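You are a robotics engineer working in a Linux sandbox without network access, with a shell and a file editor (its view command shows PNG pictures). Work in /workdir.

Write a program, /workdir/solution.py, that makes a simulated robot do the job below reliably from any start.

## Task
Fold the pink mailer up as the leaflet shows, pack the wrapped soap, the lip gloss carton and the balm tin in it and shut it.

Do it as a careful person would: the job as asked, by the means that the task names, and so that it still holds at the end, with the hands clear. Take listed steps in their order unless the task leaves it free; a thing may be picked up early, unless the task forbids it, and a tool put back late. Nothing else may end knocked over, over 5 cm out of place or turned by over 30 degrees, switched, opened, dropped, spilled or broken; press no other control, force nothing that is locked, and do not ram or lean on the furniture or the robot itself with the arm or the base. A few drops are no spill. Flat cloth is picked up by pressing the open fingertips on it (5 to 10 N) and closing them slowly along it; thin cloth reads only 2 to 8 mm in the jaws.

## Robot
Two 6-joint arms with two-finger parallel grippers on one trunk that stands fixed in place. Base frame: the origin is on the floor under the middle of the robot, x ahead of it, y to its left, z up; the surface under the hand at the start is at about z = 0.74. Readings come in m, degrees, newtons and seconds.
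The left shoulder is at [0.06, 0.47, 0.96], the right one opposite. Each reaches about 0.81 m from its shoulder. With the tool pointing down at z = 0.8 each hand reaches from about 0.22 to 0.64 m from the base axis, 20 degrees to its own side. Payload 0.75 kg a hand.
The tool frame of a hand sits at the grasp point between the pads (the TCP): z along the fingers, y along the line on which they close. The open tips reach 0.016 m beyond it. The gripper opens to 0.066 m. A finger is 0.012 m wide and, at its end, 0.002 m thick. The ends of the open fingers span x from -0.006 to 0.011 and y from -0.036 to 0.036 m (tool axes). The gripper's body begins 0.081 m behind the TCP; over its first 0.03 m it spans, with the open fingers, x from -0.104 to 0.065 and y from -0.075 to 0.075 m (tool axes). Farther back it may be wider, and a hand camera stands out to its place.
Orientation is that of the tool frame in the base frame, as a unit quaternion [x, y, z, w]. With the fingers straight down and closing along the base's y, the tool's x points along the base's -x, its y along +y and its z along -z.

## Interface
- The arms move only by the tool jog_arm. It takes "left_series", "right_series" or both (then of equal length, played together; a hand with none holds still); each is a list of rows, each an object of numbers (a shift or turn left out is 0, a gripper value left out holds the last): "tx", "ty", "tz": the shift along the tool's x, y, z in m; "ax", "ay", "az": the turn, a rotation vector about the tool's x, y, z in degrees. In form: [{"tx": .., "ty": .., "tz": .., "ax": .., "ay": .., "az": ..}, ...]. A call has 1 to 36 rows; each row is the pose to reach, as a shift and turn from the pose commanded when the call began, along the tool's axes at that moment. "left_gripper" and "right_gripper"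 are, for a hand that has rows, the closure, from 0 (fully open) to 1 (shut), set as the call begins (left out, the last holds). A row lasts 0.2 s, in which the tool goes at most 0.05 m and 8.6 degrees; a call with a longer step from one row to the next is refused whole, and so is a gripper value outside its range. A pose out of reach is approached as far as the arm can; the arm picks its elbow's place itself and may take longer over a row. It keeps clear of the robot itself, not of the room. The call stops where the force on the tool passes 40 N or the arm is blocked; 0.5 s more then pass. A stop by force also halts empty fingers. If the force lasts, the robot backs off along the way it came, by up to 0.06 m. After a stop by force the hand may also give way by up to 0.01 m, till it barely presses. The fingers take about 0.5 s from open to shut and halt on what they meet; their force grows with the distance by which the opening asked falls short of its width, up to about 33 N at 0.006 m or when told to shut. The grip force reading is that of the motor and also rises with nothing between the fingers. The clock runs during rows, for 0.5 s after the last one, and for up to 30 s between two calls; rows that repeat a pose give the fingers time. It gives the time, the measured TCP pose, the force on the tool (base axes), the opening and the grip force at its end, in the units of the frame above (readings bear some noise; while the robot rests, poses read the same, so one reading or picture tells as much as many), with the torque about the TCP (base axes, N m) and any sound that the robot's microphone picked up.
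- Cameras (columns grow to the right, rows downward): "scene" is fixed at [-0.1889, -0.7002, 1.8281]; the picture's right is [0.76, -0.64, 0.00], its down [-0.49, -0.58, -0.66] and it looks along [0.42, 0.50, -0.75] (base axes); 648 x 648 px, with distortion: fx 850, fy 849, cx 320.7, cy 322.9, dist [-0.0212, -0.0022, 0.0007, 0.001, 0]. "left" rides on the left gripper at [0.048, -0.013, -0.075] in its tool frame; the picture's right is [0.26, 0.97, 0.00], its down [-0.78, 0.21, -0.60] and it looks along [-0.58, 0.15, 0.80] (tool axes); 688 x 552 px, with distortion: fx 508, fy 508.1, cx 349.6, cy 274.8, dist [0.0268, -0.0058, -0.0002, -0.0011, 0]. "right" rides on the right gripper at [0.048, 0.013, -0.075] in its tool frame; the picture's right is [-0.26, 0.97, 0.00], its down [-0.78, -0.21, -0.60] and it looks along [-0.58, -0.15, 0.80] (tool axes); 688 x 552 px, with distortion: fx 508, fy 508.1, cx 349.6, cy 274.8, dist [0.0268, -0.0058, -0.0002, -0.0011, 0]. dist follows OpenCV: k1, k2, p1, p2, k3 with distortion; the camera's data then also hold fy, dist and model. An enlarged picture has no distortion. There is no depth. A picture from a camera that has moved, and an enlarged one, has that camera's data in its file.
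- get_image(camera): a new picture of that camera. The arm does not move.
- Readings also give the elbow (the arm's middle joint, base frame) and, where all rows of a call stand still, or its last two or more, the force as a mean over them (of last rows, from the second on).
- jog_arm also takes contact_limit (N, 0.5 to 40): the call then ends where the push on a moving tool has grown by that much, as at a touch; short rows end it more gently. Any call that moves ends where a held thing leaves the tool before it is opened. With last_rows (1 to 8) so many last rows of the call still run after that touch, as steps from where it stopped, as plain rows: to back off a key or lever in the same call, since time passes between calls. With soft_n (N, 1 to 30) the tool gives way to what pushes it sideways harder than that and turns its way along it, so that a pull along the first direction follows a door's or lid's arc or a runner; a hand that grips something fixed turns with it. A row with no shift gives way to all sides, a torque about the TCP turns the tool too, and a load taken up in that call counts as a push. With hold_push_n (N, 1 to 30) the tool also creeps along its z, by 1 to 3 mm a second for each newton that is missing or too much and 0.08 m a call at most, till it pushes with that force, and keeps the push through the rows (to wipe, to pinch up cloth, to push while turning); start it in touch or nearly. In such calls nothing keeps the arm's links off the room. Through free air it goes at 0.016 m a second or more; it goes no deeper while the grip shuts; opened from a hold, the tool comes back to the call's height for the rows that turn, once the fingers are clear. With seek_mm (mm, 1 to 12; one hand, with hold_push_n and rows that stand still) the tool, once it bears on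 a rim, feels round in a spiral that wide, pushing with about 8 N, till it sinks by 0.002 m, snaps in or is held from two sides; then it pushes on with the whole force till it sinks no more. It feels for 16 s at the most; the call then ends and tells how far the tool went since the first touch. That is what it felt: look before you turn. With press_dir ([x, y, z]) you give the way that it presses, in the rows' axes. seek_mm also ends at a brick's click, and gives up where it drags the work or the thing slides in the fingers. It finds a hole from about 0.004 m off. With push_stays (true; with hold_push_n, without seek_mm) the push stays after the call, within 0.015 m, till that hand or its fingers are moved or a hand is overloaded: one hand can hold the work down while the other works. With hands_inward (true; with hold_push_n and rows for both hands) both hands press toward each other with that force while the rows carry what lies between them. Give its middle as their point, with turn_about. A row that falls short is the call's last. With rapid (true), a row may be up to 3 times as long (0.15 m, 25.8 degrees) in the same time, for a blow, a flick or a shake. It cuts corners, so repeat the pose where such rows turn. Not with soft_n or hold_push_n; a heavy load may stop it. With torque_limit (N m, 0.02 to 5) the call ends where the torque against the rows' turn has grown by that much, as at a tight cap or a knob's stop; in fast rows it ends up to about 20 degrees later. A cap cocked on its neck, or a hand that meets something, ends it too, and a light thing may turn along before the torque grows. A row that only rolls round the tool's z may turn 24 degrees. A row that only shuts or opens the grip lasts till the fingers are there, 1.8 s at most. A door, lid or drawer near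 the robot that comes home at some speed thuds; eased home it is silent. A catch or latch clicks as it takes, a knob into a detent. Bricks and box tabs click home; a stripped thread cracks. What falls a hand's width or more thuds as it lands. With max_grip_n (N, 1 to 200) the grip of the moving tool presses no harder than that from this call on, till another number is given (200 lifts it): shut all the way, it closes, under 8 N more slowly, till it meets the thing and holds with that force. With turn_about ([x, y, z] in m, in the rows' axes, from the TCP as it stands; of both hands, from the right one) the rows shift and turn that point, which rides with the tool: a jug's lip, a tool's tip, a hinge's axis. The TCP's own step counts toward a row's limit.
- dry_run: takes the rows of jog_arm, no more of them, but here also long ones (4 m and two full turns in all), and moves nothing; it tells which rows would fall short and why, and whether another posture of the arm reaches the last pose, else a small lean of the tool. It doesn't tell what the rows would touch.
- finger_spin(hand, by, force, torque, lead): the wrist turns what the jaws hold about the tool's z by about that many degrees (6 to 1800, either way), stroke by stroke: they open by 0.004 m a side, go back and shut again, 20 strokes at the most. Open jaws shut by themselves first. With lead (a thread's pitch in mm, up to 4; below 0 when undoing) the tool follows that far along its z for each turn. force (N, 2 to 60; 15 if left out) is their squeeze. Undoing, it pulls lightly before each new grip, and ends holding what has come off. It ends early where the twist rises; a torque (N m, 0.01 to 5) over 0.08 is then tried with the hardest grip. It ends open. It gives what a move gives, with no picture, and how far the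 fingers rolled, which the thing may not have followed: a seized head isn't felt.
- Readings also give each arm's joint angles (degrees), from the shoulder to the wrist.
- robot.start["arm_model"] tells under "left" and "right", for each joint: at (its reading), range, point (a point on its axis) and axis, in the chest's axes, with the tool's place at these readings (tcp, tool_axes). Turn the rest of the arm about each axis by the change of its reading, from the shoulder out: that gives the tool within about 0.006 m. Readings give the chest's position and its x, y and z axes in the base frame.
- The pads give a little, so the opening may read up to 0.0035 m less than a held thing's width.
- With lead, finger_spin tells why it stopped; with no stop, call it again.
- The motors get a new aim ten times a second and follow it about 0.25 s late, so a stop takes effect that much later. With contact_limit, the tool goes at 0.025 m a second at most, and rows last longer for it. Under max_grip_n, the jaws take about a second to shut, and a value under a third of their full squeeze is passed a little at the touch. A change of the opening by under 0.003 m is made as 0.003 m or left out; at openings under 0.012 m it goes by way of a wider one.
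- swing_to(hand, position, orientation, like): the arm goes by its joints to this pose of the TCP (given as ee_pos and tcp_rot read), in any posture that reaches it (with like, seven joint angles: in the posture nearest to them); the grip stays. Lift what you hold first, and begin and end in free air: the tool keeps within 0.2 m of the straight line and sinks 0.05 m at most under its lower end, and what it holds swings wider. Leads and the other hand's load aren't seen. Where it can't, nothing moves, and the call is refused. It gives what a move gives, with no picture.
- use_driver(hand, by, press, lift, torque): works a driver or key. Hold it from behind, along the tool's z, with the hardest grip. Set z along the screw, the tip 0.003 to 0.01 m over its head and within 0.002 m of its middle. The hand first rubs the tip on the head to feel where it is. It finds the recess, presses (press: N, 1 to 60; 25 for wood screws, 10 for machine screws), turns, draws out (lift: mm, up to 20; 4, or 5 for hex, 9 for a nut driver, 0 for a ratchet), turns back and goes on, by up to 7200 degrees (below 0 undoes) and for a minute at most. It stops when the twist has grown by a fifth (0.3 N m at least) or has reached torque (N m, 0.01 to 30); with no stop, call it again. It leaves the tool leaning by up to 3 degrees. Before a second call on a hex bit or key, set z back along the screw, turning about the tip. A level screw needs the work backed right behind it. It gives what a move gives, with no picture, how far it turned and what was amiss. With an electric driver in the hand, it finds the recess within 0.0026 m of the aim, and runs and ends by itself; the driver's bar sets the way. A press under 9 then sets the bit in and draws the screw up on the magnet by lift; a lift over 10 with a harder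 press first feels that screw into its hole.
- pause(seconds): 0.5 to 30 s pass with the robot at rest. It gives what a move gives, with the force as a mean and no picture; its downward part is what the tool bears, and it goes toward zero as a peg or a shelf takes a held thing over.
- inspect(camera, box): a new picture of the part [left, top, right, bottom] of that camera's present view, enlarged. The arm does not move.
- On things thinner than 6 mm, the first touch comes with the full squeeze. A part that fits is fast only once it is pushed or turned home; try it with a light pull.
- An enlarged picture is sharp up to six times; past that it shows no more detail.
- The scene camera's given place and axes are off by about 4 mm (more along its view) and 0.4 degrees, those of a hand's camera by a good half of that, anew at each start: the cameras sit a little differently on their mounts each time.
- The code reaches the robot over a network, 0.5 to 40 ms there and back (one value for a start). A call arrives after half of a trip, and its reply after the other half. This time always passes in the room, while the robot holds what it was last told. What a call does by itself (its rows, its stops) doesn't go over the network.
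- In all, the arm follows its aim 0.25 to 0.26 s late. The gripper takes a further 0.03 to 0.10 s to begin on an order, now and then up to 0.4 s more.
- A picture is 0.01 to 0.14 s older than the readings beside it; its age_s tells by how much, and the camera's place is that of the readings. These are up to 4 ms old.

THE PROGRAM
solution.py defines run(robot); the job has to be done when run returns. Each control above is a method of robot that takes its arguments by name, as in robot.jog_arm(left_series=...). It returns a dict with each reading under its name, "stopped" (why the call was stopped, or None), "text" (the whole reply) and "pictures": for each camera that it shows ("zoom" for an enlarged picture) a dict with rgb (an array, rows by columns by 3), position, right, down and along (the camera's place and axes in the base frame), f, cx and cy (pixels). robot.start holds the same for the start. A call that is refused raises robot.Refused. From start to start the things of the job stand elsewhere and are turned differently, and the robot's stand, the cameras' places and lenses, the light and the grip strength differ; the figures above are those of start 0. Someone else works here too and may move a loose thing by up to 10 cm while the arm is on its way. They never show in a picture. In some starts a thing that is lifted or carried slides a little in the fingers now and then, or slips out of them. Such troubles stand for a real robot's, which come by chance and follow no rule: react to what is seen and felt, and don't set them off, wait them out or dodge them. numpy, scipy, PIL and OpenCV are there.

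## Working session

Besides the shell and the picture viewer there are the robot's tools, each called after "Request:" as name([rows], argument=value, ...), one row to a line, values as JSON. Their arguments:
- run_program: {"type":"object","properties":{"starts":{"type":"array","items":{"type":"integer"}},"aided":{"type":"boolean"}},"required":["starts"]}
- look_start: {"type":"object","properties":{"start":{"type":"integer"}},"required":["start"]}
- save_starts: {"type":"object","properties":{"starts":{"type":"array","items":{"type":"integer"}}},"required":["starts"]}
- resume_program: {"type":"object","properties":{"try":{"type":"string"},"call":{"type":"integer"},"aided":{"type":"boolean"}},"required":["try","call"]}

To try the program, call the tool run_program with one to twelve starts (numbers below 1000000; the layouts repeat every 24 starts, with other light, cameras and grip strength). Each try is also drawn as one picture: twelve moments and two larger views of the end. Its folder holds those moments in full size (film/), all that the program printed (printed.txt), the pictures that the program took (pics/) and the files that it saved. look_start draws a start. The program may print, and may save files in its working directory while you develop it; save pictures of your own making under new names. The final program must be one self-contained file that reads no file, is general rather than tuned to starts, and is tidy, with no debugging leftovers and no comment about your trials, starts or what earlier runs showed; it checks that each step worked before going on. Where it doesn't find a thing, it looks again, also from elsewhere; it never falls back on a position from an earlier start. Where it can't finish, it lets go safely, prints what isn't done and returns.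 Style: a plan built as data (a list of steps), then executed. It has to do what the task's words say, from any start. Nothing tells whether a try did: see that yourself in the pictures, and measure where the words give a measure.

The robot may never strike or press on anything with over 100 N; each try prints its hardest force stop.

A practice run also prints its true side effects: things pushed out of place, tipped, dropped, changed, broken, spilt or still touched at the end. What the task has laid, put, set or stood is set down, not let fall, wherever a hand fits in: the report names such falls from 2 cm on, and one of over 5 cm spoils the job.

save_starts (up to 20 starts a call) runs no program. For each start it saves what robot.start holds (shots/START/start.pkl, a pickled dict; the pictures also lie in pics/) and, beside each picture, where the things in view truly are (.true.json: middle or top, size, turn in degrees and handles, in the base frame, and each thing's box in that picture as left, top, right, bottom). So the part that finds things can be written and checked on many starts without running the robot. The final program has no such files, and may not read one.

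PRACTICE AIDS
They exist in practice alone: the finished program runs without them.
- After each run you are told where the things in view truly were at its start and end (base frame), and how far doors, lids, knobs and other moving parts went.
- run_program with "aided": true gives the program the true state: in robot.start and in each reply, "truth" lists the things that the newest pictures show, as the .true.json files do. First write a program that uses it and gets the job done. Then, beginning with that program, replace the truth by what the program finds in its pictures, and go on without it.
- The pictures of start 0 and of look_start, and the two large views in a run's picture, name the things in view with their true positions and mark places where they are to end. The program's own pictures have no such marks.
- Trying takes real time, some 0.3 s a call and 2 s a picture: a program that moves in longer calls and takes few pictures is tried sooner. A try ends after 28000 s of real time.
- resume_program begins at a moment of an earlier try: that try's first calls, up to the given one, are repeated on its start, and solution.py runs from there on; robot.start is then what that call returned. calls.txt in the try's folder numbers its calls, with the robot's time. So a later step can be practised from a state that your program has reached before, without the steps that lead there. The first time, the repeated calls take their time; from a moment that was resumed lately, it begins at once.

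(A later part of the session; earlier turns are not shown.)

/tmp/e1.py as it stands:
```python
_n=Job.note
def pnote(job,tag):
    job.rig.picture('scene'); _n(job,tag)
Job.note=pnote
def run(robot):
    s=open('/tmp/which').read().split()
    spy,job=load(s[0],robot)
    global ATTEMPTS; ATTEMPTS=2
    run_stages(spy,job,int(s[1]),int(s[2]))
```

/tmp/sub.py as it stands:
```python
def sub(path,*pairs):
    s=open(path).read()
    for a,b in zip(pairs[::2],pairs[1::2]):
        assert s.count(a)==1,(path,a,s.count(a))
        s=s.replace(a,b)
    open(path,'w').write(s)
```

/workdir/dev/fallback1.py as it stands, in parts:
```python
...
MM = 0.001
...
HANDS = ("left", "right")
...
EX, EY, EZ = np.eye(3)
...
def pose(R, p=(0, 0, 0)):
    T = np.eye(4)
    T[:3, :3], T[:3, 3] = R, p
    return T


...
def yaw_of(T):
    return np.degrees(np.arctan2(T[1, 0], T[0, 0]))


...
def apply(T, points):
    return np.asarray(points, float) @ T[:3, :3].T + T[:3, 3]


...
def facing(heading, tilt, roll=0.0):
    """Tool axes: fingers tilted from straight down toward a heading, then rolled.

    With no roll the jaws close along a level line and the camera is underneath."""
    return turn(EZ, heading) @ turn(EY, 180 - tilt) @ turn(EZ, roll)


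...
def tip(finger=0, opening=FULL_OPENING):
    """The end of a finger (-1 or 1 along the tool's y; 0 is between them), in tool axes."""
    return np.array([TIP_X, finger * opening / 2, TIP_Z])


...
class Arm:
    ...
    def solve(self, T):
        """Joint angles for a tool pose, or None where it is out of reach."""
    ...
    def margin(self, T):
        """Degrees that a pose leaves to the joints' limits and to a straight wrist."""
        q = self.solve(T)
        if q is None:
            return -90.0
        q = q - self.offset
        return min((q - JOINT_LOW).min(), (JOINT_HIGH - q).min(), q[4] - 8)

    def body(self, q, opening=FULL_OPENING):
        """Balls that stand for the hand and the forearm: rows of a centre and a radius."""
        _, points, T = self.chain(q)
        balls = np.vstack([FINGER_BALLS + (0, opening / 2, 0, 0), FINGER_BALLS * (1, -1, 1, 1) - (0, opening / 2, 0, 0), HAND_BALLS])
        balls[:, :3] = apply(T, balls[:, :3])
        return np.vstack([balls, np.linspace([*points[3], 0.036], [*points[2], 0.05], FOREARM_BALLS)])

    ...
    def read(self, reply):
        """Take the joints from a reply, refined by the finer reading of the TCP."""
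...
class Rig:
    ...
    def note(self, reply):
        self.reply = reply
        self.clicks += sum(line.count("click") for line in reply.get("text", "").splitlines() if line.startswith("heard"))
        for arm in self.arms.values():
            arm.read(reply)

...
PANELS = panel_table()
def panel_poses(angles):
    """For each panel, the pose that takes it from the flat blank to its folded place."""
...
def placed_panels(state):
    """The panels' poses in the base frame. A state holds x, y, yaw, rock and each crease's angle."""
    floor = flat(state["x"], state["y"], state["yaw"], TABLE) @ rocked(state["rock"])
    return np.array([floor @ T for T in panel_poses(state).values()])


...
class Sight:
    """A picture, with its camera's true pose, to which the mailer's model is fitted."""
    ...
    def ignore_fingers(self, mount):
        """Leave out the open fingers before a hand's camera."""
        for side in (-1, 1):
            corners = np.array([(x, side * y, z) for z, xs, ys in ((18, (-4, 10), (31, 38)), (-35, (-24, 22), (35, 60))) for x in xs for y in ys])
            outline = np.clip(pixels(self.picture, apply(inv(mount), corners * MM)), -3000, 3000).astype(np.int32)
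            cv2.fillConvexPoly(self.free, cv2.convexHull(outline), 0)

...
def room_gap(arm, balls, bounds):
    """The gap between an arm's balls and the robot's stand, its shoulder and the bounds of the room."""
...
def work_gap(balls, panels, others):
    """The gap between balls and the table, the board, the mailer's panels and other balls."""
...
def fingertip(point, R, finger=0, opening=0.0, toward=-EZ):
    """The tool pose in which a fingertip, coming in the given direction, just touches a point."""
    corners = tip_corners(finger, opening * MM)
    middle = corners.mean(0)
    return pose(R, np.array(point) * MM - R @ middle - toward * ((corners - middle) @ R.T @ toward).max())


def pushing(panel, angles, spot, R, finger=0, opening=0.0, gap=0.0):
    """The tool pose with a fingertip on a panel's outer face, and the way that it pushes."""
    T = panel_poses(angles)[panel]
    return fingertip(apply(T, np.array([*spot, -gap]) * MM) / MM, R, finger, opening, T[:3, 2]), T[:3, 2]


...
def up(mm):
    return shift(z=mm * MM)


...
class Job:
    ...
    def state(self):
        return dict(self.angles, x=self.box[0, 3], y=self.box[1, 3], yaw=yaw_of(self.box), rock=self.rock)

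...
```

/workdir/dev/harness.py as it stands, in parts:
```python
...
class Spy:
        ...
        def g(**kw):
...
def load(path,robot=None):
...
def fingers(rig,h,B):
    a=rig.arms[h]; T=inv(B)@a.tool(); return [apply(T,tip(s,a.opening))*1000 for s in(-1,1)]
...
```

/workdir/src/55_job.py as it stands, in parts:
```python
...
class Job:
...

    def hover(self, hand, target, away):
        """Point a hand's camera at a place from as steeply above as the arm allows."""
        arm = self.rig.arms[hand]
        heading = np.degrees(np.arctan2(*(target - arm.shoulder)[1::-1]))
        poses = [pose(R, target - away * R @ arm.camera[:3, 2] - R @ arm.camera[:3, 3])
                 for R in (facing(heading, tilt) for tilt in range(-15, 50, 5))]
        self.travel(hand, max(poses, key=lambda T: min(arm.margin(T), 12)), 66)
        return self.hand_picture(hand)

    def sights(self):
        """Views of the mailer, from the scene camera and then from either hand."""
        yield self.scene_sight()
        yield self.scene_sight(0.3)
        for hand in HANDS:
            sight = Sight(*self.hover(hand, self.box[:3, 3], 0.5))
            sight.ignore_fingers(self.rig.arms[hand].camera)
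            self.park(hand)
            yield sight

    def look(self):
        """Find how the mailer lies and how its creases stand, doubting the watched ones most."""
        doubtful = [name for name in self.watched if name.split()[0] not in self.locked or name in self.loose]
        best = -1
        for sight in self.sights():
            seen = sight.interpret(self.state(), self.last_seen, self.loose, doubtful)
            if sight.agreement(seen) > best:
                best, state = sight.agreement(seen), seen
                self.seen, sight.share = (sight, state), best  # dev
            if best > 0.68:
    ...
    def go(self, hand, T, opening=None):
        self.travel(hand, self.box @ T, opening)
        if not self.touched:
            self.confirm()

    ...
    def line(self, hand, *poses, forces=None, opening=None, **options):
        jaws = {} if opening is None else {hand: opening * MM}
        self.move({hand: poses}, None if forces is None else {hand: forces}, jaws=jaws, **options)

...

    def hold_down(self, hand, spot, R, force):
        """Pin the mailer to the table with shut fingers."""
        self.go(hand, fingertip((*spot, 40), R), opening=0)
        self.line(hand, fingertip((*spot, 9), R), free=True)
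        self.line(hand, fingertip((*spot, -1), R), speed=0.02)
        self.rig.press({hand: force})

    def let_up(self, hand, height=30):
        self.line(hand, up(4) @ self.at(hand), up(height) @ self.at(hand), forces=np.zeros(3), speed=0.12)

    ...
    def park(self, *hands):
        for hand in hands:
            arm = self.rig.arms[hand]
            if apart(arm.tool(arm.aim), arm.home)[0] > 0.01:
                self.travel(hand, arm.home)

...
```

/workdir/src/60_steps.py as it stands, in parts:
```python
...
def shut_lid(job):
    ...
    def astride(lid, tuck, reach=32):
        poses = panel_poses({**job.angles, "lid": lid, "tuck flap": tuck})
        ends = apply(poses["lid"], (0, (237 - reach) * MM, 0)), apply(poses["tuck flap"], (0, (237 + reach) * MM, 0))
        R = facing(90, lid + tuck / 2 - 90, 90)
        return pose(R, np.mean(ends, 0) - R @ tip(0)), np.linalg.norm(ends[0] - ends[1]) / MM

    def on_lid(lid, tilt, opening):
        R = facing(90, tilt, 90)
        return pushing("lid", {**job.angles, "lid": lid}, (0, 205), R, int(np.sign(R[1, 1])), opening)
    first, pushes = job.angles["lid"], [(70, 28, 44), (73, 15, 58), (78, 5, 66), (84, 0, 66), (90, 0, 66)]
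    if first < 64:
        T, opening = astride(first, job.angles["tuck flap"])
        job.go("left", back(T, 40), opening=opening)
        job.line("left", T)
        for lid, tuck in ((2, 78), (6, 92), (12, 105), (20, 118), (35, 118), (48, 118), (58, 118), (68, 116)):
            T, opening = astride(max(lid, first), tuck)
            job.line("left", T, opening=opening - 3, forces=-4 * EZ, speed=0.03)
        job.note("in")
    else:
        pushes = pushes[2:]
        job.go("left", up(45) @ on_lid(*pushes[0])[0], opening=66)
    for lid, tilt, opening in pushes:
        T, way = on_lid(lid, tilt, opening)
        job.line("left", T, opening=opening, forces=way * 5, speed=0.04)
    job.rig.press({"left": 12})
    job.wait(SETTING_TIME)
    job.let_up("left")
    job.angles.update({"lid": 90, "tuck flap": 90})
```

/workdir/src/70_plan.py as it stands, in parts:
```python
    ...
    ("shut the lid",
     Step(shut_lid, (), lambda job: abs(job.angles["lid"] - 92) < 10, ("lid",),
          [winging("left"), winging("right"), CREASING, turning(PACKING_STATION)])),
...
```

Request:
run_program(starts=[101,102,103,104])

```text
start 101: the program ran to its end; ended at 1120 s after 500 calls; force stops 0; side effects: none; picture: runs/087_start101/film.png
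truly, at the start (base frame, m): pink mailer middle [0.3, 0.141, 0.741], turned -105.0 degrees; wrapped soap middle [0.333, -0.195, 0.755], turned 17.0 degrees; pink mailer inside top [0.304, 0.14, 0.743], turned -105.0 degrees; lip gloss carton middle [0.358, -0.277, 0.755], turned 17.0 degrees; balm tin middle [0.382, -0.353, 0.754], turned 17.0 degrees; pink mailer back wall middle [0.388, 0.117, 0.741], turned to -0.0 degrees (shut 90.0, open 0.0); pink mailer right back ear middle [0.355, 0.005, 0.741], turned to 0.0 degrees (shut 90.0, open 0.0); pink mailer right outer wall middle [0.267, 0.02, 0.741], turned to -0.0 degrees (shut 90.0, open 0.0); pink mailer lid middle [0.473, 0.094, 0.741], turned to -0.0 degrees (shut 90.0, open 0.0); pink mailer right wall top middle [0.258, -0.013, 0.741], turned to 0.0 degrees (shut 90.0, open 0.0); pink mailer right lid wing middle [0.446, -0.008, 0.741], turned to 0.0 degrees (shut 90.0, open 0.0); project board middle [0.358, -0.277, 0.743], turned 17.0 degrees; pink mailer front wall middle [0.213, 0.165, 0.741], turned to 0.0 degrees (shut 90.0, open 0.0); pink mailer right inner wall middle [0.249, -0.046, 0.741], turned to 0.0 degrees (shut 90.0, open 0.0); pink mailer left back ear middle [0.417, 0.23, 0.741], turned to 0.0 degrees (shut 90.0, open 0.0); pink mailer left outer wall middle [0.333, 0.262, 0.741], turned to -0.0 degrees (shut 90.0, open 0.0)
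truly, at the end (base frame, m): pink mailer middle [0.355, 0.102, 0.741], turned -26.0 degrees; project board middle [0.358, -0.277, 0.743], turned 17.0 degrees; pink mailer left wall top middle [0.275, 0.142, 0.805], turned to 79.7 degrees (shut 90.0, open 0.0); pink mailer back wall middle [0.381, 0.155, 0.773], turned to 91.1 degrees (shut 90.0, open 0.0); pink mailer left lid wing middle [0.282, 0.139, 0.779], turned to 89.7 degrees (shut 90.0, open 0.0); pink mailer left outer wall middle [0.272, 0.144, 0.773], turned to 89.6 degrees (shut 90.0, open 0.0); pink mailer left inner wall middle [0.278, 0.141, 0.775], turned to 99.5 degrees (shut 90.0, open 0.0); pink mailer lid middle [0.356, 0.103, 0.802], turned to 91.2 degrees (shut 90.0, open 0.0); pink mailer left front ear middle [0.26, 0.113, 0.772], turned to 89.5 degrees (shut 90.0, open 0.0)
truly, parts that move: pink mailer back wall turns from 90 (shut) to 0 (open) degrees: -0 at the start, -0 to 144.6 on the way, 91.1 at the end; pink mailer right back ear turns from 90 (shut) to 0 (open) degrees: 0 at the start, -19.1 to 145.8 on the way, 89.5 at the end; pink mailer right outer wall turns from 90 (shut) to 0 (open) degrees: -0 at the start, -0.1 to 90.5 on the way, 89.6 at the end; pink mailer lid turns from 90 (shut) to 0 (open) degrees: -0 at the start, -3.9 to 91.2 on the way, 91.2 at the end; pink mailer right wall top turns from 90 (shut) to 0 (open) degrees: 0 at the start, 0 to 98.6 on the way, 82.2 at the end; pink mailer right lid wing turns from 90 (shut) to 0 (open) degrees: 0 at the start, 0 to 163.9 on the way, 97.5 at the end; pink mailer front wall turns from 90 (shut) to 0 (open) degrees: 0 at the start, -2.8 to 137.8 on the way, 89.3 at the end; pink mailer right inner wall turns from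 90 (shut) to 0 (open) degrees: 0 at the start, 0 to 109.3 on the way, 97.1 at the end
Trouble: the right hand has no hold of the carton.
The mailer is folded, packed and shut.

start 102: the program ran to its end; ended at 1018 s after 452 calls; force stops 0; side effects: none; picture: runs/087_start102/film.png
truly, at the start (base frame, m): pink mailer middle [0.371, 0.141, 0.741], turned -87.0 degrees; wrapped soap middle [0.431, -0.163, 0.755], turned 86.0 degrees; pink mailer inside top [0.375, 0.142, 0.743], turned -87.0 degrees; lip gloss carton middle [0.515, -0.168, 0.755], turned 86.0 degrees; balm tin middle [0.595, -0.174, 0.754], turned 86.0 degrees; pink mailer right inner wall middle [0.382, -0.052, 0.741], turned to 0.0 degrees (shut 90.0, open 0.0); project board middle [0.515, -0.168, 0.743], turned 86.0 degrees; pink mailer right wall top middle [0.38, -0.018, 0.741], turned to 0.0 degrees (shut 90.0, open 0.0); pink mailer front wall middle [0.281, 0.137, 0.741], turned to 0.0 degrees (shut 90.0, open 0.0); pink mailer right outer wall middle [0.378, 0.017, 0.741], turned to -0.0 degrees (shut 90.0, open 0.0); pink mailer right front ear middle [0.288, 0.021, 0.741], turned to -0.0 degrees (shut 90.0, open 0.0); pink mailer left front ear middle [0.276, 0.253, 0.741], turned to -0.0 degrees (shut 90.0, open 0.0); pink mailer back wall middle [0.462, 0.146, 0.741], turned to -0.0 degrees (shut 90.0, open 0.0); pink mailer left outer wall middle [0.364, 0.266, 0.741], turned to -0.0 degrees (shut 90.0, open 0.0); pink mailer right back ear middle [0.466, 0.03, 0.741], turned to 0.0 degrees (shut 90.0, open 0.0); pink mailer left wall top middle [0.363, 0.301, 0.741], turned to 0.0 degrees (shut 90.0, open 0.0)
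truly, at the end (base frame, m): pink mailer middle [0.376, 0.111, 0.741], turned -27.0 degrees; lip gloss carton middle [0.368, 0.118, 0.752], turned 63.0 degrees; pillow mist middle [0.436, -0.67, 0.786], turned -90.0 degrees; pink mailer left back ear middle [0.311, 0.181, 0.772], turned to 89.5 degrees (shut 90.0, open 0.0); pink mailer left lid wing middle [0.303, 0.146, 0.82], turned to 90.7 degrees (shut 90.0, open 0.0); pink mailer left wall top middle [0.296, 0.152, 0.805], turned to 84.9 degrees (shut 90.0, open 0.0); pink mailer lid middle [0.382, 0.122, 0.838], turned to 53.7 degrees (shut 90.0, open 0.0); pink mailer back wall middle [0.403, 0.164, 0.773], turned to 90.2 degrees (shut 90.0, open 0.0); pink mailer left outer wall middle [0.293, 0.153, 0.773], turned to 89.6 degrees (shut 90.0, open 0.0); pink mailer left inner wall middle [0.299, 0.15, 0.774], turned to 94.5 degrees (shut 90.0, open 0.0); earplugs middle [0.426, -0.75, 0.752], turned -78.0 degrees; pink mailer tuck flap middle [0.35, 0.058, 0.862], turned to 58.1 degrees (shut 90.0, open 0.0); project board middle [0.515, -0.168, 0.743], turned 86.0 degrees; tray middle [0.606, -0.7, 0.757], turned -90.0 degrees; pink mailer right lid wing middle [0.446, 0.074, 0.82], turned to 98.1 degrees (shut 90.0, open 0.0)
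truly, parts that move: pink mailer right inner wall turns from 90 (shut) to 0 (open) degrees: 0 at the start, 0 to 102.8 on the way, 97.5 at the end; pink mailer right wall top turns from 90 (shut) to 0 (open) degrees: 0 at the start, 0 to 82.8 on the way, 81.7 at the end; pink mailer front wall turns from 90 (shut) to 0 (open) degrees: 0 at the start, 0 to 138.5 on the way, 91 at the end; pink mailer right outer wall turns from 90 (shut) to 0 (open) degrees: -0 at the start, -0.3 to 90.4 on the way, 89.6 at the end; pink mailer right front ear turns from 90 (shut) to 0 (open) degrees: -0 at the start, -5.4 to 144.1 on the way, 89.5 at the end; pink mailer left front ear turns from 90 (shut) to 0 (open) degrees: -0 at the start, -5.4 to 154.6 on the way, 89.5 at the end; pink mailer back wall turns from 90 (shut) to 0 (open) degrees: -0 at the start, -0.1 to 143.3 on the way, 90.2 at the end; pink mailer left outer wall turns from 90 (shut) to 0 (open) degrees: -0 at the start, -0.1 to 90.4 on the way, 89.6 at the end
Trouble: the carton is no longer where it was.
The mailer is folded, packed and shut.

start 103: the program ran to its end; ended at 1059 s after 462 calls; force stops 0; side effects: none; picture: runs/087_start103/film.png
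truly, at the start (base frame, m): pink mailer middle [0.384, 0.16, 0.741], turned -77.0 degrees; wrapped soap middle [0.448, -0.159, 0.755], turned 28.0 degrees; pink mailer inside top [0.388, 0.161, 0.743], turned -77.0 degrees; lip gloss carton middle [0.487, -0.234, 0.755], turned 28.0 degrees; balm tin middle [0.525, -0.305, 0.754], turned 28.0 degrees; pink mailer back wall middle [0.472, 0.181, 0.741], turned to -0.0 degrees (shut 90.0, open 0.0); pink mailer front wall middle [0.296, 0.14, 0.741], turned to 0.0 degrees (shut 90.0, open 0.0); pink mailer right outer wall middle [0.413, 0.039, 0.741], turned to -0.0 degrees (shut 90.0, open 0.0); pink mailer right back ear middle [0.497, 0.068, 0.741], turned to 0.0 degrees (shut 90.0, open 0.0); pink mailer left outer wall middle [0.355, 0.282, 0.741], turned to -0.0 degrees (shut 90.0, open 0.0); pink mailer right front ear middle [0.324, 0.027, 0.741], turned to -0.0 degrees (shut 90.0, open 0.0); pink mailer right wall top middle [0.421, 0.005, 0.741], turned to 0.0 degrees (shut 90.0, open 0.0); pink mailer left back ear middle [0.444, 0.294, 0.741], turned to 0.0 degrees (shut 90.0, open 0.0); pink mailer left front ear middle [0.27, 0.253, 0.741], turned to -0.0 degrees (shut 90.0, open 0.0); pink mailer left wall top middle [0.347, 0.316, 0.741], turned to 0.0 degrees (shut 90.0, open 0.0); pink mailer lid middle [0.559, 0.202, 0.741], turned to -0.0 degrees (shut 90.0, open 0.0)
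truly, at the end (base frame, m): pink mailer middle [0.376, 0.093, 0.741], turned -28.0 degrees; wrapped soap middle [0.335, 0.115, 0.752], turned 59.0 degrees; lip gloss carton middle [0.368, 0.094, 0.752], turned 61.0 degrees; balm tin middle [0.412, 0.071, 0.751], turned 104.0 degrees; pink mailer left back ear middle [0.312, 0.164, 0.771], turned to 89.5 degrees (shut 90.0, open 0.0); pink mailer left wall top middle [0.296, 0.136, 0.805], turned to 80.3 degrees (shut 90.0, open 0.0); pink mailer left outer wall middle [0.293, 0.138, 0.773], turned to 89.6 degrees (shut 90.0, open 0.0); pink mailer left lid wing middle [0.304, 0.133, 0.779], turned to 89.4 degrees (shut 90.0, open 0.0); pink mailer back wall middle [0.403, 0.144, 0.773], turned to 91.2 degrees (shut 90.0, open 0.0); pink mailer left inner wall middle [0.3, 0.134, 0.775], turned to 99.0 degrees (shut 90.0, open 0.0); pink mailer lid middle [0.376, 0.093, 0.802], turned to 91.1 degrees (shut 90.0, open 0.0); pink mailer left front ear middle [0.281, 0.107, 0.772], turned to 89.5 degrees (shut 90.0, open 0.0); project board middle [0.488, -0.234, 0.743], turned 28.0 degrees
truly, parts that move: pink mailer back wall turns from 90 (shut) to 0 (open) degrees: -0 at the start, -0.1 to 144.2 on the way, 91.2 at the end; pink mailer front wall turns from 90 (shut) to 0 (open) degrees: 0 at the start, 0 to 138.7 on the way, 89.2 at the end; pink mailer right outer wall turns from 90 (shut) to 0 (open) degrees: -0 at the start, -0.2 to 90.4 on the way, 89.6 at the end; pink mailer right back ear turns from 90 (shut) to 0 (open) degrees: 0 at the start, -18.1 to 141.1 on the way, 89.5 at the end; pink mailer left outer wall turns from 90 (shut) to 0 (open) degrees: -0 at the start, -0 to 90.4 on the way, 89.6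 at the end; pink mailer right front ear turns from 90 (shut) to 0 (open) degrees: -0 at the start, -5.7 to 142 on the way, 89.5 at the end; pink mailer right wall top turns from 90 (shut) to 0 (open) degrees: 0 at the start, -0.2 to 81.1 on the way, 80.2 at the end; pink mailer left back ear turns from 90 (shut) to 0 (open) degrees: 0 at the start, -2.4 to 144.9 on the way, 89.5 at the end
The mailer is folded, packed and shut.

start 104: the program ran to its end; ended at 1002 s after 442 calls; force stops 0; side effects: none; picture: runs/087_start104/film.png
truly, at the start (base frame, m): pink mailer middle [0.32, 0.16, 0.741], turned -73.0 degrees; wrapped soap middle [0.311, -0.167, 0.755], turned 88.0 degrees; pink mailer inside top [0.323, 0.161, 0.743], turned -73.0 degrees; lip gloss carton middle [0.396, -0.169, 0.755], turned 88.0 degrees; balm tin middle [0.476, -0.171, 0.754], turned 88.0 degrees; project board middle [0.396, -0.169, 0.743], turned 88.0 degrees; pink mailer right inner wall middle [0.377, -0.025, 0.741], turned to 0.0 degrees (shut 90.0, open 0.0); pink mailer right wall top middle [0.367, 0.007, 0.741], turned to 0.0 degrees (shut 90.0, open 0.0); pink mailer right outer wall middle [0.357, 0.041, 0.741], turned to -0.0 degrees (shut 90.0, open 0.0); pink mailer right front ear middle [0.269, 0.023, 0.741], turned to -0.0 degrees (shut 90.0, open 0.0); pink mailer back wall middle [0.406, 0.187, 0.741], turned to -0.0 degrees (shut 90.0, open 0.0); pink mailer right back ear middle [0.439, 0.075, 0.741], turned to 0.0 degrees (shut 90.0, open 0.0); pink mailer front wall middle [0.233, 0.133, 0.741], turned to 0.0 degrees (shut 90.0, open 0.0); pink mailer left outer wall middle [0.283, 0.279, 0.741], turned to -0.0 degrees (shut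 90.0, open 0.0); pink mailer left back ear middle [0.37, 0.297, 0.741], turned to 0.0 degrees (shut 90.0, open 0.0); pink mailer left front ear middle [0.2, 0.245, 0.741], turned to -0.0 degrees (shut 90.0, open 0.0)
truly, at the end (base frame, m): pink mailer middle [0.352, 0.099, 0.741], turned -28.0 degrees; pillow mist middle [0.386, -0.72, 0.786], turned -90.0 degrees; pink mailer left back ear middle [0.288, 0.169, 0.771], turned to 89.5 degrees (shut 90.0, open 0.0); pink mailer left wall top middle [0.273, 0.141, 0.805], turned to 79.9 degrees (shut 90.0, open 0.0); pink mailer back wall middle [0.38, 0.15, 0.773], turned to 91.1 degrees (shut 90.0, open 0.0); pink mailer left lid wing middle [0.28, 0.138, 0.779], turned to 89.3 degrees (shut 90.0, open 0.0); pink mailer left outer wall middle [0.27, 0.143, 0.773], turned to 89.6 degrees (shut 90.0, open 0.0); pink mailer left inner wall middle [0.276, 0.139, 0.775], turned to 99.4 degrees (shut 90.0, open 0.0); earplugs middle [0.376, -0.8, 0.752], turned -78.0 degrees; pink mailer lid middle [0.352, 0.099, 0.802], turned to 91.2 degrees (shut 90.0, open 0.0)
truly, parts that move: pink mailer right inner wall turns from 90 (shut) to 0 (open) degrees: 0 at the start, 0 to 107.2 on the way, 100.2 at the end; pink mailer right wall top turns from 90 (shut) to 0 (open) degrees: 0 at the start, 0 to 86.3 on the way, 79 at the end; pink mailer right outer wall turns from 90 (shut) to 0 (open) degrees: -0 at the start, -0.1 to 90.5 on the way, 89.7 at the end; pink mailer right front ear turns from 90 (shut) to 0 (open) degrees: -0 at the start, -5.2 to 144.9 on the way, 89.5 at the end; pink mailer back wall turns from 90 (shut) to 0 (open) degrees: -0 at the start, -0 to 144.8 on the way, 91.1 at the end; pink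 mailer right back ear turns from 90 (shut) to 0 (open) degrees: 0 at the start, -19.8 to 146.2 on the way, 89.5 at the end; pink mailer front wall turns from 90 (shut) to 0 (open) degrees: 0 at the start, -0.1 to 138.4 on the way, 89.3 at the end; pink mailer left outer wall turns from 90 (shut) to 0 (open) degrees: -0 at the start, -0 to 90.4 on the way, 89.6 at the end
Trouble: the carton is no longer where it was.
The mailer is folded, packed and shut.
```

View /workdir/runs/087_start102/film.png

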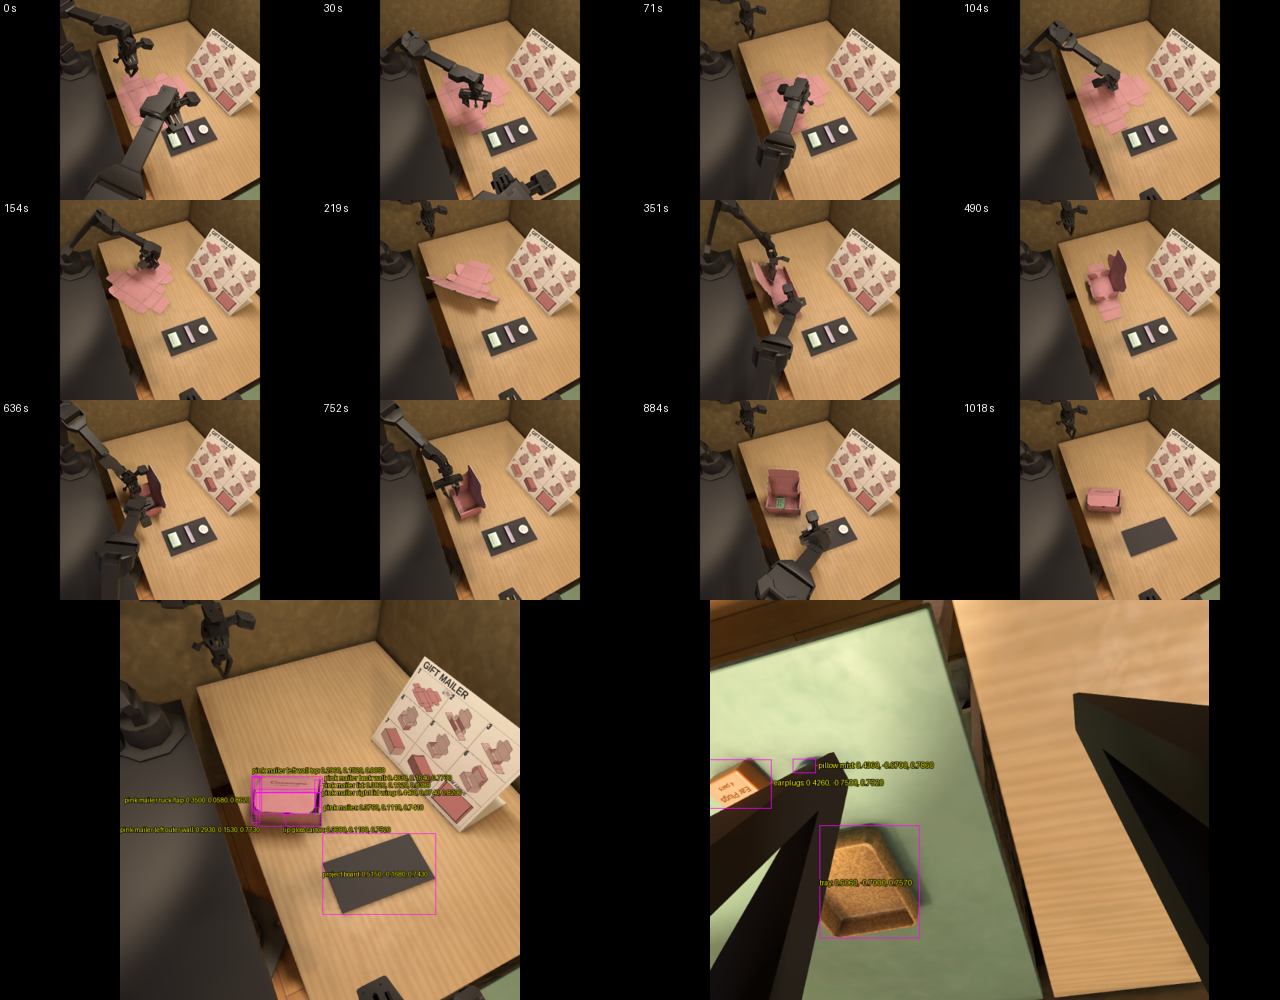

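```bash
cd /workdir; for d in runs/086_start*; do echo $d; grep -A3 " in l:" $d/log.txt | head -3 | cut -c1-250; grep -B3 " in l:" $d/log.txt | grep crease_tuck | cut -c1-200; done; ls runs/087_start102/pics | tail -5; tail -30 runs/087_start102/calls.txt | cut -c1-200
```

```text
runs/086_start11
#447 in l:m[-1 -1 -1] op34 r:m[-0 -1  1] op66 box(-3,6,0,z0,t0) l=68 tuf=113
#457 LOOK 0.82 7s at(385,104,-28) err(-0,-0,1.0) rock 0/0 l=86/91 liw=90/99 lwto=90/80
#457 shut_lid done l:m[-0 -1  0] op66 r:m[-0 -1  1] op66 box(-1,-0,1,z0,t0) l=91
#433 crease_tuck done l:m[ 0 -0 -0] op30 r:m[-1 -1  1] op66 box(-1,-0,1,z0,t0) tuf=60
runs/086_start12
#426 in l:m[-1 -2 -1] op33 r:m[-1 -1  1] op66 box(-1,2,0,z0,t0) l=71 tuf=113
#436 LOOK 0.91 1s at(353,99,-27) err(-1,-1,0.4) rock 0/0 l=92/91 liw=90/98 lwto=90/81
#436 shut_lid done l:m[ 1 -1  1] op66 r:m[-0 -2  1] op66 box(-1,-1,0,z0,t0) l=91
#412 crease_tuck done l:m[1 1 0] op30 r:m[-1 -1  0] op66 box(-1,-1,0,z0,t0) l=2 tuf=60
runs/086_start19
#443 in l:m[-1 -0 -2] op33 r:m[ 0 -1  0] op66 box(1,5,-1,z0,t0) l=70 tuf=112
#453 LOOK 0.92 1s at(372,104,-27) err(1,-1,-0.2) rock 0/0 l=93/91 liw=90/98 lwto=90/81
#453 shut_lid done l:m[1 0 1] op66 r:m[ 0 -1 -0] op66 box(2,-1,-0,z0,t0) l=91
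runs/086_start2
runs/086_start20
#471 in l:m[-0 -1 -2] op32 r:m[-0 -2  2] op66 box(-2,5,-1,z0,t0) l=70 tuf=112
#481 LOOK 0.83 8s at(368,103,-27) err(-2,3,-0.4) rock 0/0 lwto=90/80
#481 shut_lid done l:m[ 1 -1  0] op66 r:m[ 0 -2  3] op66 box(-2,3,-0,z0,t0) 
#457 crease_tuck done l:m[ 1 -0  0] op30 r:m[-0 -1  2] op66 box(-2,3,-1,z0,t0) tuf=60
runs/086_start21
#431 in l:m[-2 -1 -0] op33 r:m[ 0 -1  1] op66 box(-2,6,-0,z0,t0) l=72 tuf=105
#441 LOOK 0.89 1s at(353,100,-26) err(-2,-1,-0.2) rock 0/0 l=92/91 liw=90/95 lwto=90/84
#441 shut_lid done l:m[ 1  1 -1] op66 r:m[-0 -1  2] op66 box(-2,-1,-0,z0,t0) l=91
#420 crease_tuck done l:m[ 1  1 -1] op30 r:m[ 0 -1  0] op66 box(-2,-2,-0,z0,t0) tuf=59
runs/086_start22
#410 in l:m[-1 -2 -2] op32 r:m[ 0 -0  1] op66 box(-0,4,-0,z0,t0) l=74 tuf=107
#420 LOOK 0.88 1s at(354,101,-27) err(0,-1,0.1) rock 0/0 l=93/91 lwto=90/86
#420 shut_lid done l:m[ 1 -1  1] op66 r:m[ 0 -0  1] op66 box(0,-1,0,z0,t0) l=91
#396 crease_tuck done l:m[ 1  1 -1] op30 r:m[-0 -0  0] op66 box(0,-2,-0,z0,t0) tuf=59
runs/086_start23
#442 in l:m[-1 -3 -0] op34 r:m[ 0 -1  1] op66 box(-1,11,0,z0,t0) l=75 tuf=77
#452 LOOK 0.94 4s at(357,109,-27) err(-1,-0,0.6) rock 0/0 l=94/54 liw=90/99 lwto=90/80 tuf=81/54
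#452 shut_lid done l:m[ 0  2 -3] op66 r:m[ 0 -1  1] op66 box(-1,-0,1,z0,t0) l=54 tuf=54
#431 crease_tuck done l:m[-0  2 -2] op30 r:m[ 0 -1  0] op66 box(-1,-0,0,z0,t0) tuf=58
runs/086_start6
#463 in l:m[-1 -2 -1] op32 r:m[-0 -2  1] op66 box(-2,5,0,z0,t0) l=69 tuf=111
#473 LOOK 0.77 7s at(367,98,-28) err(-1,2,0.3) rock 0/0 l=89/91 liw=90/100 lwto=90/80
#473 shut_lid done l:m[ 0 -1 -0] op66 r:m[ 0 -2  2] op66 box(-1,2,0,z0,t0) l=91 tuf=88
#449 crease_tuck done l:m[ 1 -1  1] op30 r:m[-0 -1  1] op66 box(-1,2,0,z0,t0) tuf=60
runs/086_start7
#478 in l:m[-1 -0  1] op32 r:m[-0 -2  1] op66 box(-3,5,1,z0,t0) l=70 tuf=112
#488 LOOK 0.87 1s at(374,95,-28) err(-1,2,0.2) rock 0/0 l=89/91 liw=90/99 lwto=90/80
#488 shut_lid done l:m[ 1 -1  0] op66 r:m[-0 -2  2] op66 box(-1,2,0,z0,t0) l=91 tuf=88
#464 crease_tuck done l:m[ 1 -1 -1] op30 r:m[ 0 -1 -0] op66 box(-2,2,1,z0,t0) tuf=58
runs/086_start8
#418 in l:m[-0 -2  0] op33 r:m[-0 -1  1] op66 box(1,6,-0,z0,t0) l=70 tuf=103
#428 LOOK 0.87 1s at(356,100,-27) err(1,-0,0.9) rock 0/0 l=94/91 liw=90/95 lwto=90/84
#428 shut_lid done l:m[ 1 -0 -2] op66 r:m[-0 -1  1] op66 box(0,0,1,z0,t0) l=91 tuf=88
#407 crease_tuck done l:m[ 1  1 -3] op30 r:m[-0 -1  1] op66 box(1,-1,-0,z0,t0) tuf=58
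runs/086_start9
#471 in l:m[-1 -1 -1] op32 r:m[ 0 -1  0] op66 box(-1,4,-0,z0,t0) l=73 tuf=111
#481 LOOK 0.75 7s at(363,107,-27) err(1,-1,0.2) rock 0/0 l=94/91 liw=90/100 lwto=90/80
#481 shut_lid done l:m[ 1 -0 -0] op66 r:m[ 1 -0  0] op66 box(1,-0,-0,z0,t0) l=91 tuf=88
#457 crease_tuck done l:m[1 1 0] op30 r:m[ 0 -1 -0] op66 box(0,-1,-0,z0,t0) l=1 tuf=60
482_zoom.png
485_zoom.json
485_zoom.png
507_zoom.json
507_zoom.png
423 964.3 s pause
424 966.2 s jog_arm
425 967.7 s jog_arm
426 969.3 s jog_arm
427 975.9 s jog_arm
428 976.0 s inspect
429 980.8 s jog_arm
430 980.8 s inspect
431 982.5 s jog_arm
432 984.0 s jog_arm
433 985.3 s jog_arm
434 986.4 s jog_arm
435 988.1 s jog_arm
436 988.8 s swing_to
437 989.6 s swing_to
438 990.5 s jog_arm
439 992.0 s jog_arm
440 993.5 s jog_arm
441 994.6 s jog_arm
442 996.2 s jog_arm
443 997.4 s jog_arm
444 998.5 s jog_arm
445 999.4 s jog_arm
446 1000.3 s jog_arm
447 1001.3 s jog_arm
448 1002.8 s jog_arm
449 1012.4 s pause
450 1013.5 s jog_arm
451 1017.8 s jog_arm
452 1017.9 s inspect
```

```bash
cd /workdir; cat dev/lib.py | head -30; cat > /tmp/c1.py <<'EOF'
import sys; sys.path.insert(0,'/workdir/dev')
from lib import *
for ck in ('086_start23','086_start11','086_start7'):
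  job=load(ck+'/ck_12.pkl'); L,Rr=job.rig.arms['left'],job.rig.arms['right']
  print(ck,job.box[:2,3],yaw_of(job.box))
  def astride(lid, tuck, reach=32,u=0):
        poses = panel_poses({**job.angles, "lid": lid, "tuck flap": tuck})
        ends = apply(poses["lid"], (u*MM, (237 - reach) * MM, 0)), apply(poses["tuck flap"], (u*MM, (237 + reach) * MM, 0))
        R = facing(90, lid + tuck / 2 - 90, 90)
        return pose(R, np.mean(ends, 0) - R @ tip(0)), np.linalg.norm(ends[0] - ends[1]) / MM
  print(astride(68,116)[0].round(2))
  for heading in (120,135,150,165):
    for tilt in (35,45,55):
      for roll in (90,-90):
        T=job.box@fingertip((94,-10,66),facing(heading,tilt,roll))
        m=min(Rr.margin(T),Rr.margin(up(40)@T))
        if m<0: continue
        B=Rr.body(Rr.solve(T),0); g=[]
        for u in (0,-15):
          gg=[]
          for l,t in ((2,60),(20,118),(48,118),(68,116),(73,70),(90,0)):
            A,o=astride(l,t,u=u); A=L.body(L.solve(job.box@A),min(o,66)*MM)
            gg.append((np.linalg.norm(A[:,None,:3]-B[:,:3],axis=2)-A[:,None,3]-B[:,3]).min()*1000)
          g.append(round(min(gg)))
        pg=min(work_gap(B[[1,2,3,4,6,7,8,9]+list(range(10,len(B)))],{k:v for k,v in zip(PANELS,placed_panels({**job.state(),'lid':l,'tuck flap':110})) if 'lid' in k or 'tuck' in k},np.array([[9,9,9,0.]])) for l in (30,50,70,90))*1000
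        print(heading,tilt,roll,round(m),g,round(pg),Rr.solve(T).round())
EOF
python3 /tmp/c1.py
```

```text
import glob,os,sys
_src=''.join(open(f).read() for f in sorted(glob.glob('/workdir/src/[1-8]*.py')))
exec(compile(_src,'src','exec'))
import pickle,json
np.set_printoptions(suppress=True, linewidth=200, precision=1)
def load_pic(path):
    path=path.replace('.png','').replace('.json','')
    d=json.load(open(path+'.json')); d['rgb']=cv2.imread(path+'.png')[:,:,::-1].copy(); return d
def truth(n):
    out={}
    for f in glob.glob(f'/workdir/shots/{n}/pics/*.true.json'):
        for t in json.load(open(f))['things']: out[t['name']]=t
    return out
_h=open('/workdir/dev/harness.py').read().replace("LOG=open('log.txt','w')","LOG=open(os.devnull,'w')")
exec(compile(_h,'harness','exec'))
exec(compile(open('/workdir/dev/coll.py').read(),'coll','exec'))
ARMS={h:Arm(h) for h in HANDS}
086_start23 [0.3 0.1] -27.277318146878553
[[-1.  -0.   0.   0. ]
 [ 0.   0.8  0.6 -0. ]
 [-0.   0.6 -0.8  0.1]
 [ 0.   0.   0.   1. ]]
120 35 90 17 [-28, -26] -3 [46. 51. 63. 35. 46. 23.]
120 35 -90 5 [-49, -37] -3 [  47.   50.   65.   36.   45. -157.]
120 45 90 19 [-18, -13] 7 [44. 49. 71. 55. 41.  4.]
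120 55 90 18 [-17, -4] 9 [ 42.  50.  76.  76.  41. -17.]
135 35 90 11 [-25, -16] -4 [44. 57. 50. 36. 61. 12.]
135 45 90 11 [-10, -1] 9 [42. 56. 57. 50. 57. -1.]
135 55 90 11 [-6, 8] 11 [ 39.  57.  61.  64.  58. -13.]
086_start11 [0.4 0.1] -27.071404292828056
[[-1.  -0.   0.   0. ]
 [ 0.   0.8  0.6 -0. ]
 [-0.   0.6 -0.8  0.1]
 [ 0.   0.   0.   1. ]]
120 35 90 11 [-16, -14] 4 [44. 56. 52. 33. 52. 25.]
120 35 -90 6 [-43, -34] 0 [  44.   55.   54.   34.   51. -156.]
120 45 90 13 [-18, -9] 7 [41. 54. 61. 51. 46.  8.]
120 55 90 13 [-12, 1] 10 [ 39.  54.  67.  70.  44. -11.]
135 35 90 1 [-14, -7] 3 [42. 66. 32. 34. 70. 16.]
135 45 90 4 [-11, 0] 11 [40. 64. 42. 47. 64.  4.]
135 55 90 4 [-3, 10] 13 [37. 64. 47. 60. 63. -7.]
086_start7 [0.4 0.1] -26.669507041759037
[[-1.  -0.   0.   0. ]
 [ 0.   0.8  0.6 -0. ]
 [-0.   0.6 -0.8  0.1]
 [ 0.   0.   0.   1. ]]
120 35 90 13 [-21, -19] 0 [44. 54. 55. 34. 51. 24.]
120 35 -90 7 [-47, -36] -2 [  45.   53.   58.   34.   50. -157.]
120 45 90 14 [-18, -11] 7 [42. 53. 64. 52. 45.  6.]
120 55 90 14 [-15, -1] 10 [ 40.  53.  70.  72.  44. -13.]
135 35 90 4 [-18, -11] -1 [43. 63. 38. 35. 67. 14.]
135 45 90 6 [-11, 0] 10 [40. 61. 47. 48. 62.  2.]
135 55 90 5 [-5, 9] 12 [38. 62. 51. 61. 62. -9.]
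```

```bash
cd /workdir; cat > /tmp/c1.py <<'EOF'
import sys; sys.path.insert(0,'/workdir/dev')
from lib import *
import itertools
jobs=[load(ck+'/ck_12.pkl') for ck in ('086_start23','086_start11','086_start7')]
def astride(job,lid, tuck, reach=32,u=0):
        poses = panel_poses({**job.angles, "lid": lid, "tuck flap": tuck})
        ends = apply(poses["lid"], (u*MM, (237 - reach) * MM, 0)), apply(poses["tuck flap"], (u*MM, (237 + reach) * MM, 0))
        R = facing(90, lid + tuck / 2 - 90, 90)
        return pose(R, np.mean(ends, 0) - R @ tip(0)), np.linalg.norm(ends[0] - ends[1]) / MM
def on_lid(job,lid, tilt, opening,u):
        R = facing(90, tilt, 90)
        return pushing("lid", {**job.angles, "lid": lid}, (u, 205), R, int(np.sign(R[1, 1])), opening)[0],opening
def lefts(job,u):
    L=job.rig.arms['left']
    W=[astride(job,l,t,u=u) for l,t in ((2,60),(20,118),(48,118),(68,116))]+[on_lid(job,*p,u) for p in [(70, 28, 44), (73, 15, 58), (78, 5, 66), (84, 0, 66), (90, 0, 66)]]
    print(u,[round(L.margin(job.box@A)) for A,o in W])
    return np.vstack([L.body(L.solve(job.box@A),min(o,66)*MM) for A,o in W])
LB={(k,u):lefts(j,u) for k,j in enumerate(jobs) for u in (-15,-30)}
out=[]
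for v,heading,tilt,roll in itertools.product((-45,-30,-10,10),(100,110,120,130,140),(50,60,70),(60,90,120)):
    ms=[];gs={-15:[],-30:[]};pgs=[];rg=[]
    for k,job in enumerate(jobs):
        Rr=job.rig.arms['right']
        T=job.box@fingertip((94,v,66),facing(heading,tilt,roll))
        ms.append(min(Rr.margin(T),Rr.margin(up(40)@T)))
        if ms[-1]<0: break
        B=Rr.body(Rr.solve(T),0); rg.append(room_gap(Rr,B,job.bounds)*1000)
        for u in gs:
            A=LB[k,u]; gs[u].append((np.linalg.norm(A[:,None,:3]-B[:,:3],axis=2)-A[:,None,3]-B[:,3]).min()*1000)
        pgs.append(min(work_gap(B[[1,2,3,4,6,7,8,9]+list(range(10,len(B)))],{k:v for k,v in zip(PANELS,placed_panels({**job.state(),'lid':l,'tuck flap':110})) if 'lid' in k or 'tuck' in k},np.array([[9,9,9,0.]])) for l in (30,50,70,90))*1000)
    if min(ms)>8: out.append((round(min(gs[-30])),round(min(gs[-15])),round(min(ms)),round(min(pgs)),round(min(rg)),v,heading,tilt,roll))
for o in sorted(out)[::-1][:30]: print(o)
EOF
python3 /tmp/c1.py
```

```text
-15 [43, 46, 31, 17, 21, 26, 30, 31, 31]
-30 [45, 48, 34, 19, 23, 29, 32, 34, 33]
-15 [38, 42, 30, 15, 19, 25, 28, 29, 29]
-30 [41, 45, 32, 18, 22, 27, 31, 32, 31]
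-15 [40, 44, 30, 15, 19, 25, 29, 30, 29]
-30 [43, 46, 33, 18, 22, 28, 31, 32, 31]
(36, 22, 10, -2, 60, -45, 130, 70, 90)
(29, 18, 10, 6, 58, -45, 130, 70, 120)
(28, 15, 13, -2, 71, -30, 120, 70, 90)
(26, 12, 15, -2, 78, -45, 120, 70, 90)
(25, 15, 10, -2, 62, -10, 120, 70, 90)
(25, 12, 13, 13, 67, -45, 130, 60, 90)
(22, 10, 11, 12, 60, -30, 130, 60, 90)
(19, 9, 15, 6, 79, -45, 120, 70, 120)
(18, 5, 10, 9, 85, -45, 130, 70, 60)
(18, 4, 11, -2, 74, 10, 110, 70, 90)
(17, 4, 17, -2, 92, -30, 110, 70, 90)
(16, 6, 14, -2, 83, -10, 110, 70, 90)
(16, 4, 18, 12, 83, -45, 120, 60, 90)
(16, 2, 18, -2, 99, -45, 110, 70, 90)
(15, 7, 9, 6, 58, 10, 120, 60, 90)
(15, 5, 13, 6, 72, -30, 120, 70, 120)
(15, 5, 10, 6, 63, -10, 120, 70, 120)
(15, 1, 9, 12, 63, -45, 140, 50, 90)
(13, 1, 13, 12, 64, -45, 130, 60, 120)
(12, 3, 16, 11, 76, -30, 120, 60, 90)
(12, 0, 11, 12, 58, -30, 130, 60, 120)
(11, 2, 13, 10, 67, -10, 120, 60, 90)
(10, -2, 17, -2, 106, -10, 100, 70, 90)
(9, 2, 18, 6, 103, -45, 110, 70, 120)
(9, 2, 11, 3, 77, 10, 110, 70, 120)
(9, -2, 10, 8, 85, -10, 120, 70, 60)
(9, -3, 15, 11, 74, -45, 130, 50, 90)
(9, -5, 9, 14, 55, -45, 140, 50, 120)
(8, -5, 22, 6, 103, -45, 110, 60, 90)
(7, -2, 14, 3, 77, 10, 110, 60, 90)
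```

```bash
cd /workdir; cat > /tmp/ed.py <<'EOF'
exec(open('/tmp/sub.py').read())
sub('src/55_job.py',
'''    def hover(self, hand, target, away):
        """Point a hand's camera at a place from as steeply above as the arm allows."""''',
'''    def hover(self, hand, target, away, least_tilt=-15):
        """Point a hand's camera at a place, tilting the hand as little as the arm allows."""''',
"for tilt in range(-15, 50, 5))]","for tilt in range(least_tilt, 50, 5))]",
'''        for hand in HANDS:
            sight = Sight(*self.hover(hand, self.box[:3, 3], 0.5))
            sight.ignore_fingers(self.rig.arms[hand].camera)
            self.park(hand)
            yield sight

    def look(self):
        """Find how the mailer lies and how its creases stand, doubting the watched ones most."""
        doubtful = [name for name in self.watched if name.split()[0] not in self.locked or name in self.loose]
        best = -1
        for sight in self.sights():
''','''        for hand in HANDS:
            yield self.hand_sight(hand, 0.5)

    def look(self):
        """Find how the mailer lies and how its creases stand; how far the lid is down shows best from the side."""
        self.take_in(self.sights())
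        if "lid" in self.watched:
            self.take_in(self.hand_sight("left", away, tilt) for away, tilt in ((0.32, 15), (0.36, 5)))

    def take_in(self, sights):
        """Fit the mailer's model to views until one is clear, doubting the watched creases most."""
        doubtful = [name for name in self.watched if name.split()[0] not in self.locked or name in self.loose]
        best = -1
        for sight in sights:
''',
'''    def sights(self):''','''    def hand_sight(self, hand, away, least_tilt=-15):
        sight = Sight(*self.hover(hand, self.box[:3, 3] + 0.05 * EZ, away, least_tilt))
        sight.ignore_fingers(self.rig.arms[hand].camera)
        self.park(hand)
        return sight

    def sights(self):''',
'''    def hold_down(self, hand, spot, R, force):
        """Pin the mailer to the table with shut fingers."""
        self.go(hand, fingertip((*spot, 40), R), opening=0)
        self.line(hand, fingertip((*spot, 9), R), free=True)
        self.line(hand, fingertip((*spot, -1), R), speed=0.02)
''','''    def hold_down(self, hand, spot, R, force, height=0):
        """Pin the mailer to the table with shut fingers."""
        self.go(hand, fingertip((*spot, height + 40), R), opening=0)
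        self.line(hand, fingertip((*spot, height + 9), R), free=True)
        self.line(hand, fingertip((*spot, height - 1), R), speed=0.02)
''')
sub('src/60_steps.py',
'''        ends = apply(poses["lid"], (0, (237 - reach) * MM, 0)), apply(poses["tuck flap"], (0, (237 + reach) * MM, 0))
''','''        ends = [apply(poses[name], np.array([-25, v, 0]) * MM) for name, v in (("lid", 237 - reach), ("tuck flap", 237 + reach))]
''',
'''(0, 205), R, int''','''(-25, 205), R, int''',
'''    if first < 64:
        T, opening = astride(first, job.angles["tuck flap"])
''','''    job.hold_down("right", (94, -28), facing(126, 60, 90), 16, height=63)
    job.note("held")
    if first < 64 or job.angles["tuck flap"] < 75:
        T, opening = astride(first, job.angles["tuck flap"])
''',
'''astride(max(lid, first), tuck)''','''astride(max(lid, min(first, 48)), tuck)''',
'''    job.let_up("left")
    job.angles.update({"lid": 90''','''    job.let_up("left")
    job.let_up("right")
    job.angles.update({"lid": 90''')
sub('src/70_plan.py','''lambda job: abs(job.angles["lid"] - 92) < 10, ("lid",),''','''lambda job: abs(job.angles["lid"] - 92) < 9 and job.angles["tuck flap"] > 75, ("lid", "tuck flap"),''')
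EOF
python3 /tmp/ed.py; echo "086_start23/ck_12.pkl 12 13" > /tmp/which; dev/mk.sh < /tmp/e1.py
```

```text
(no output)
```

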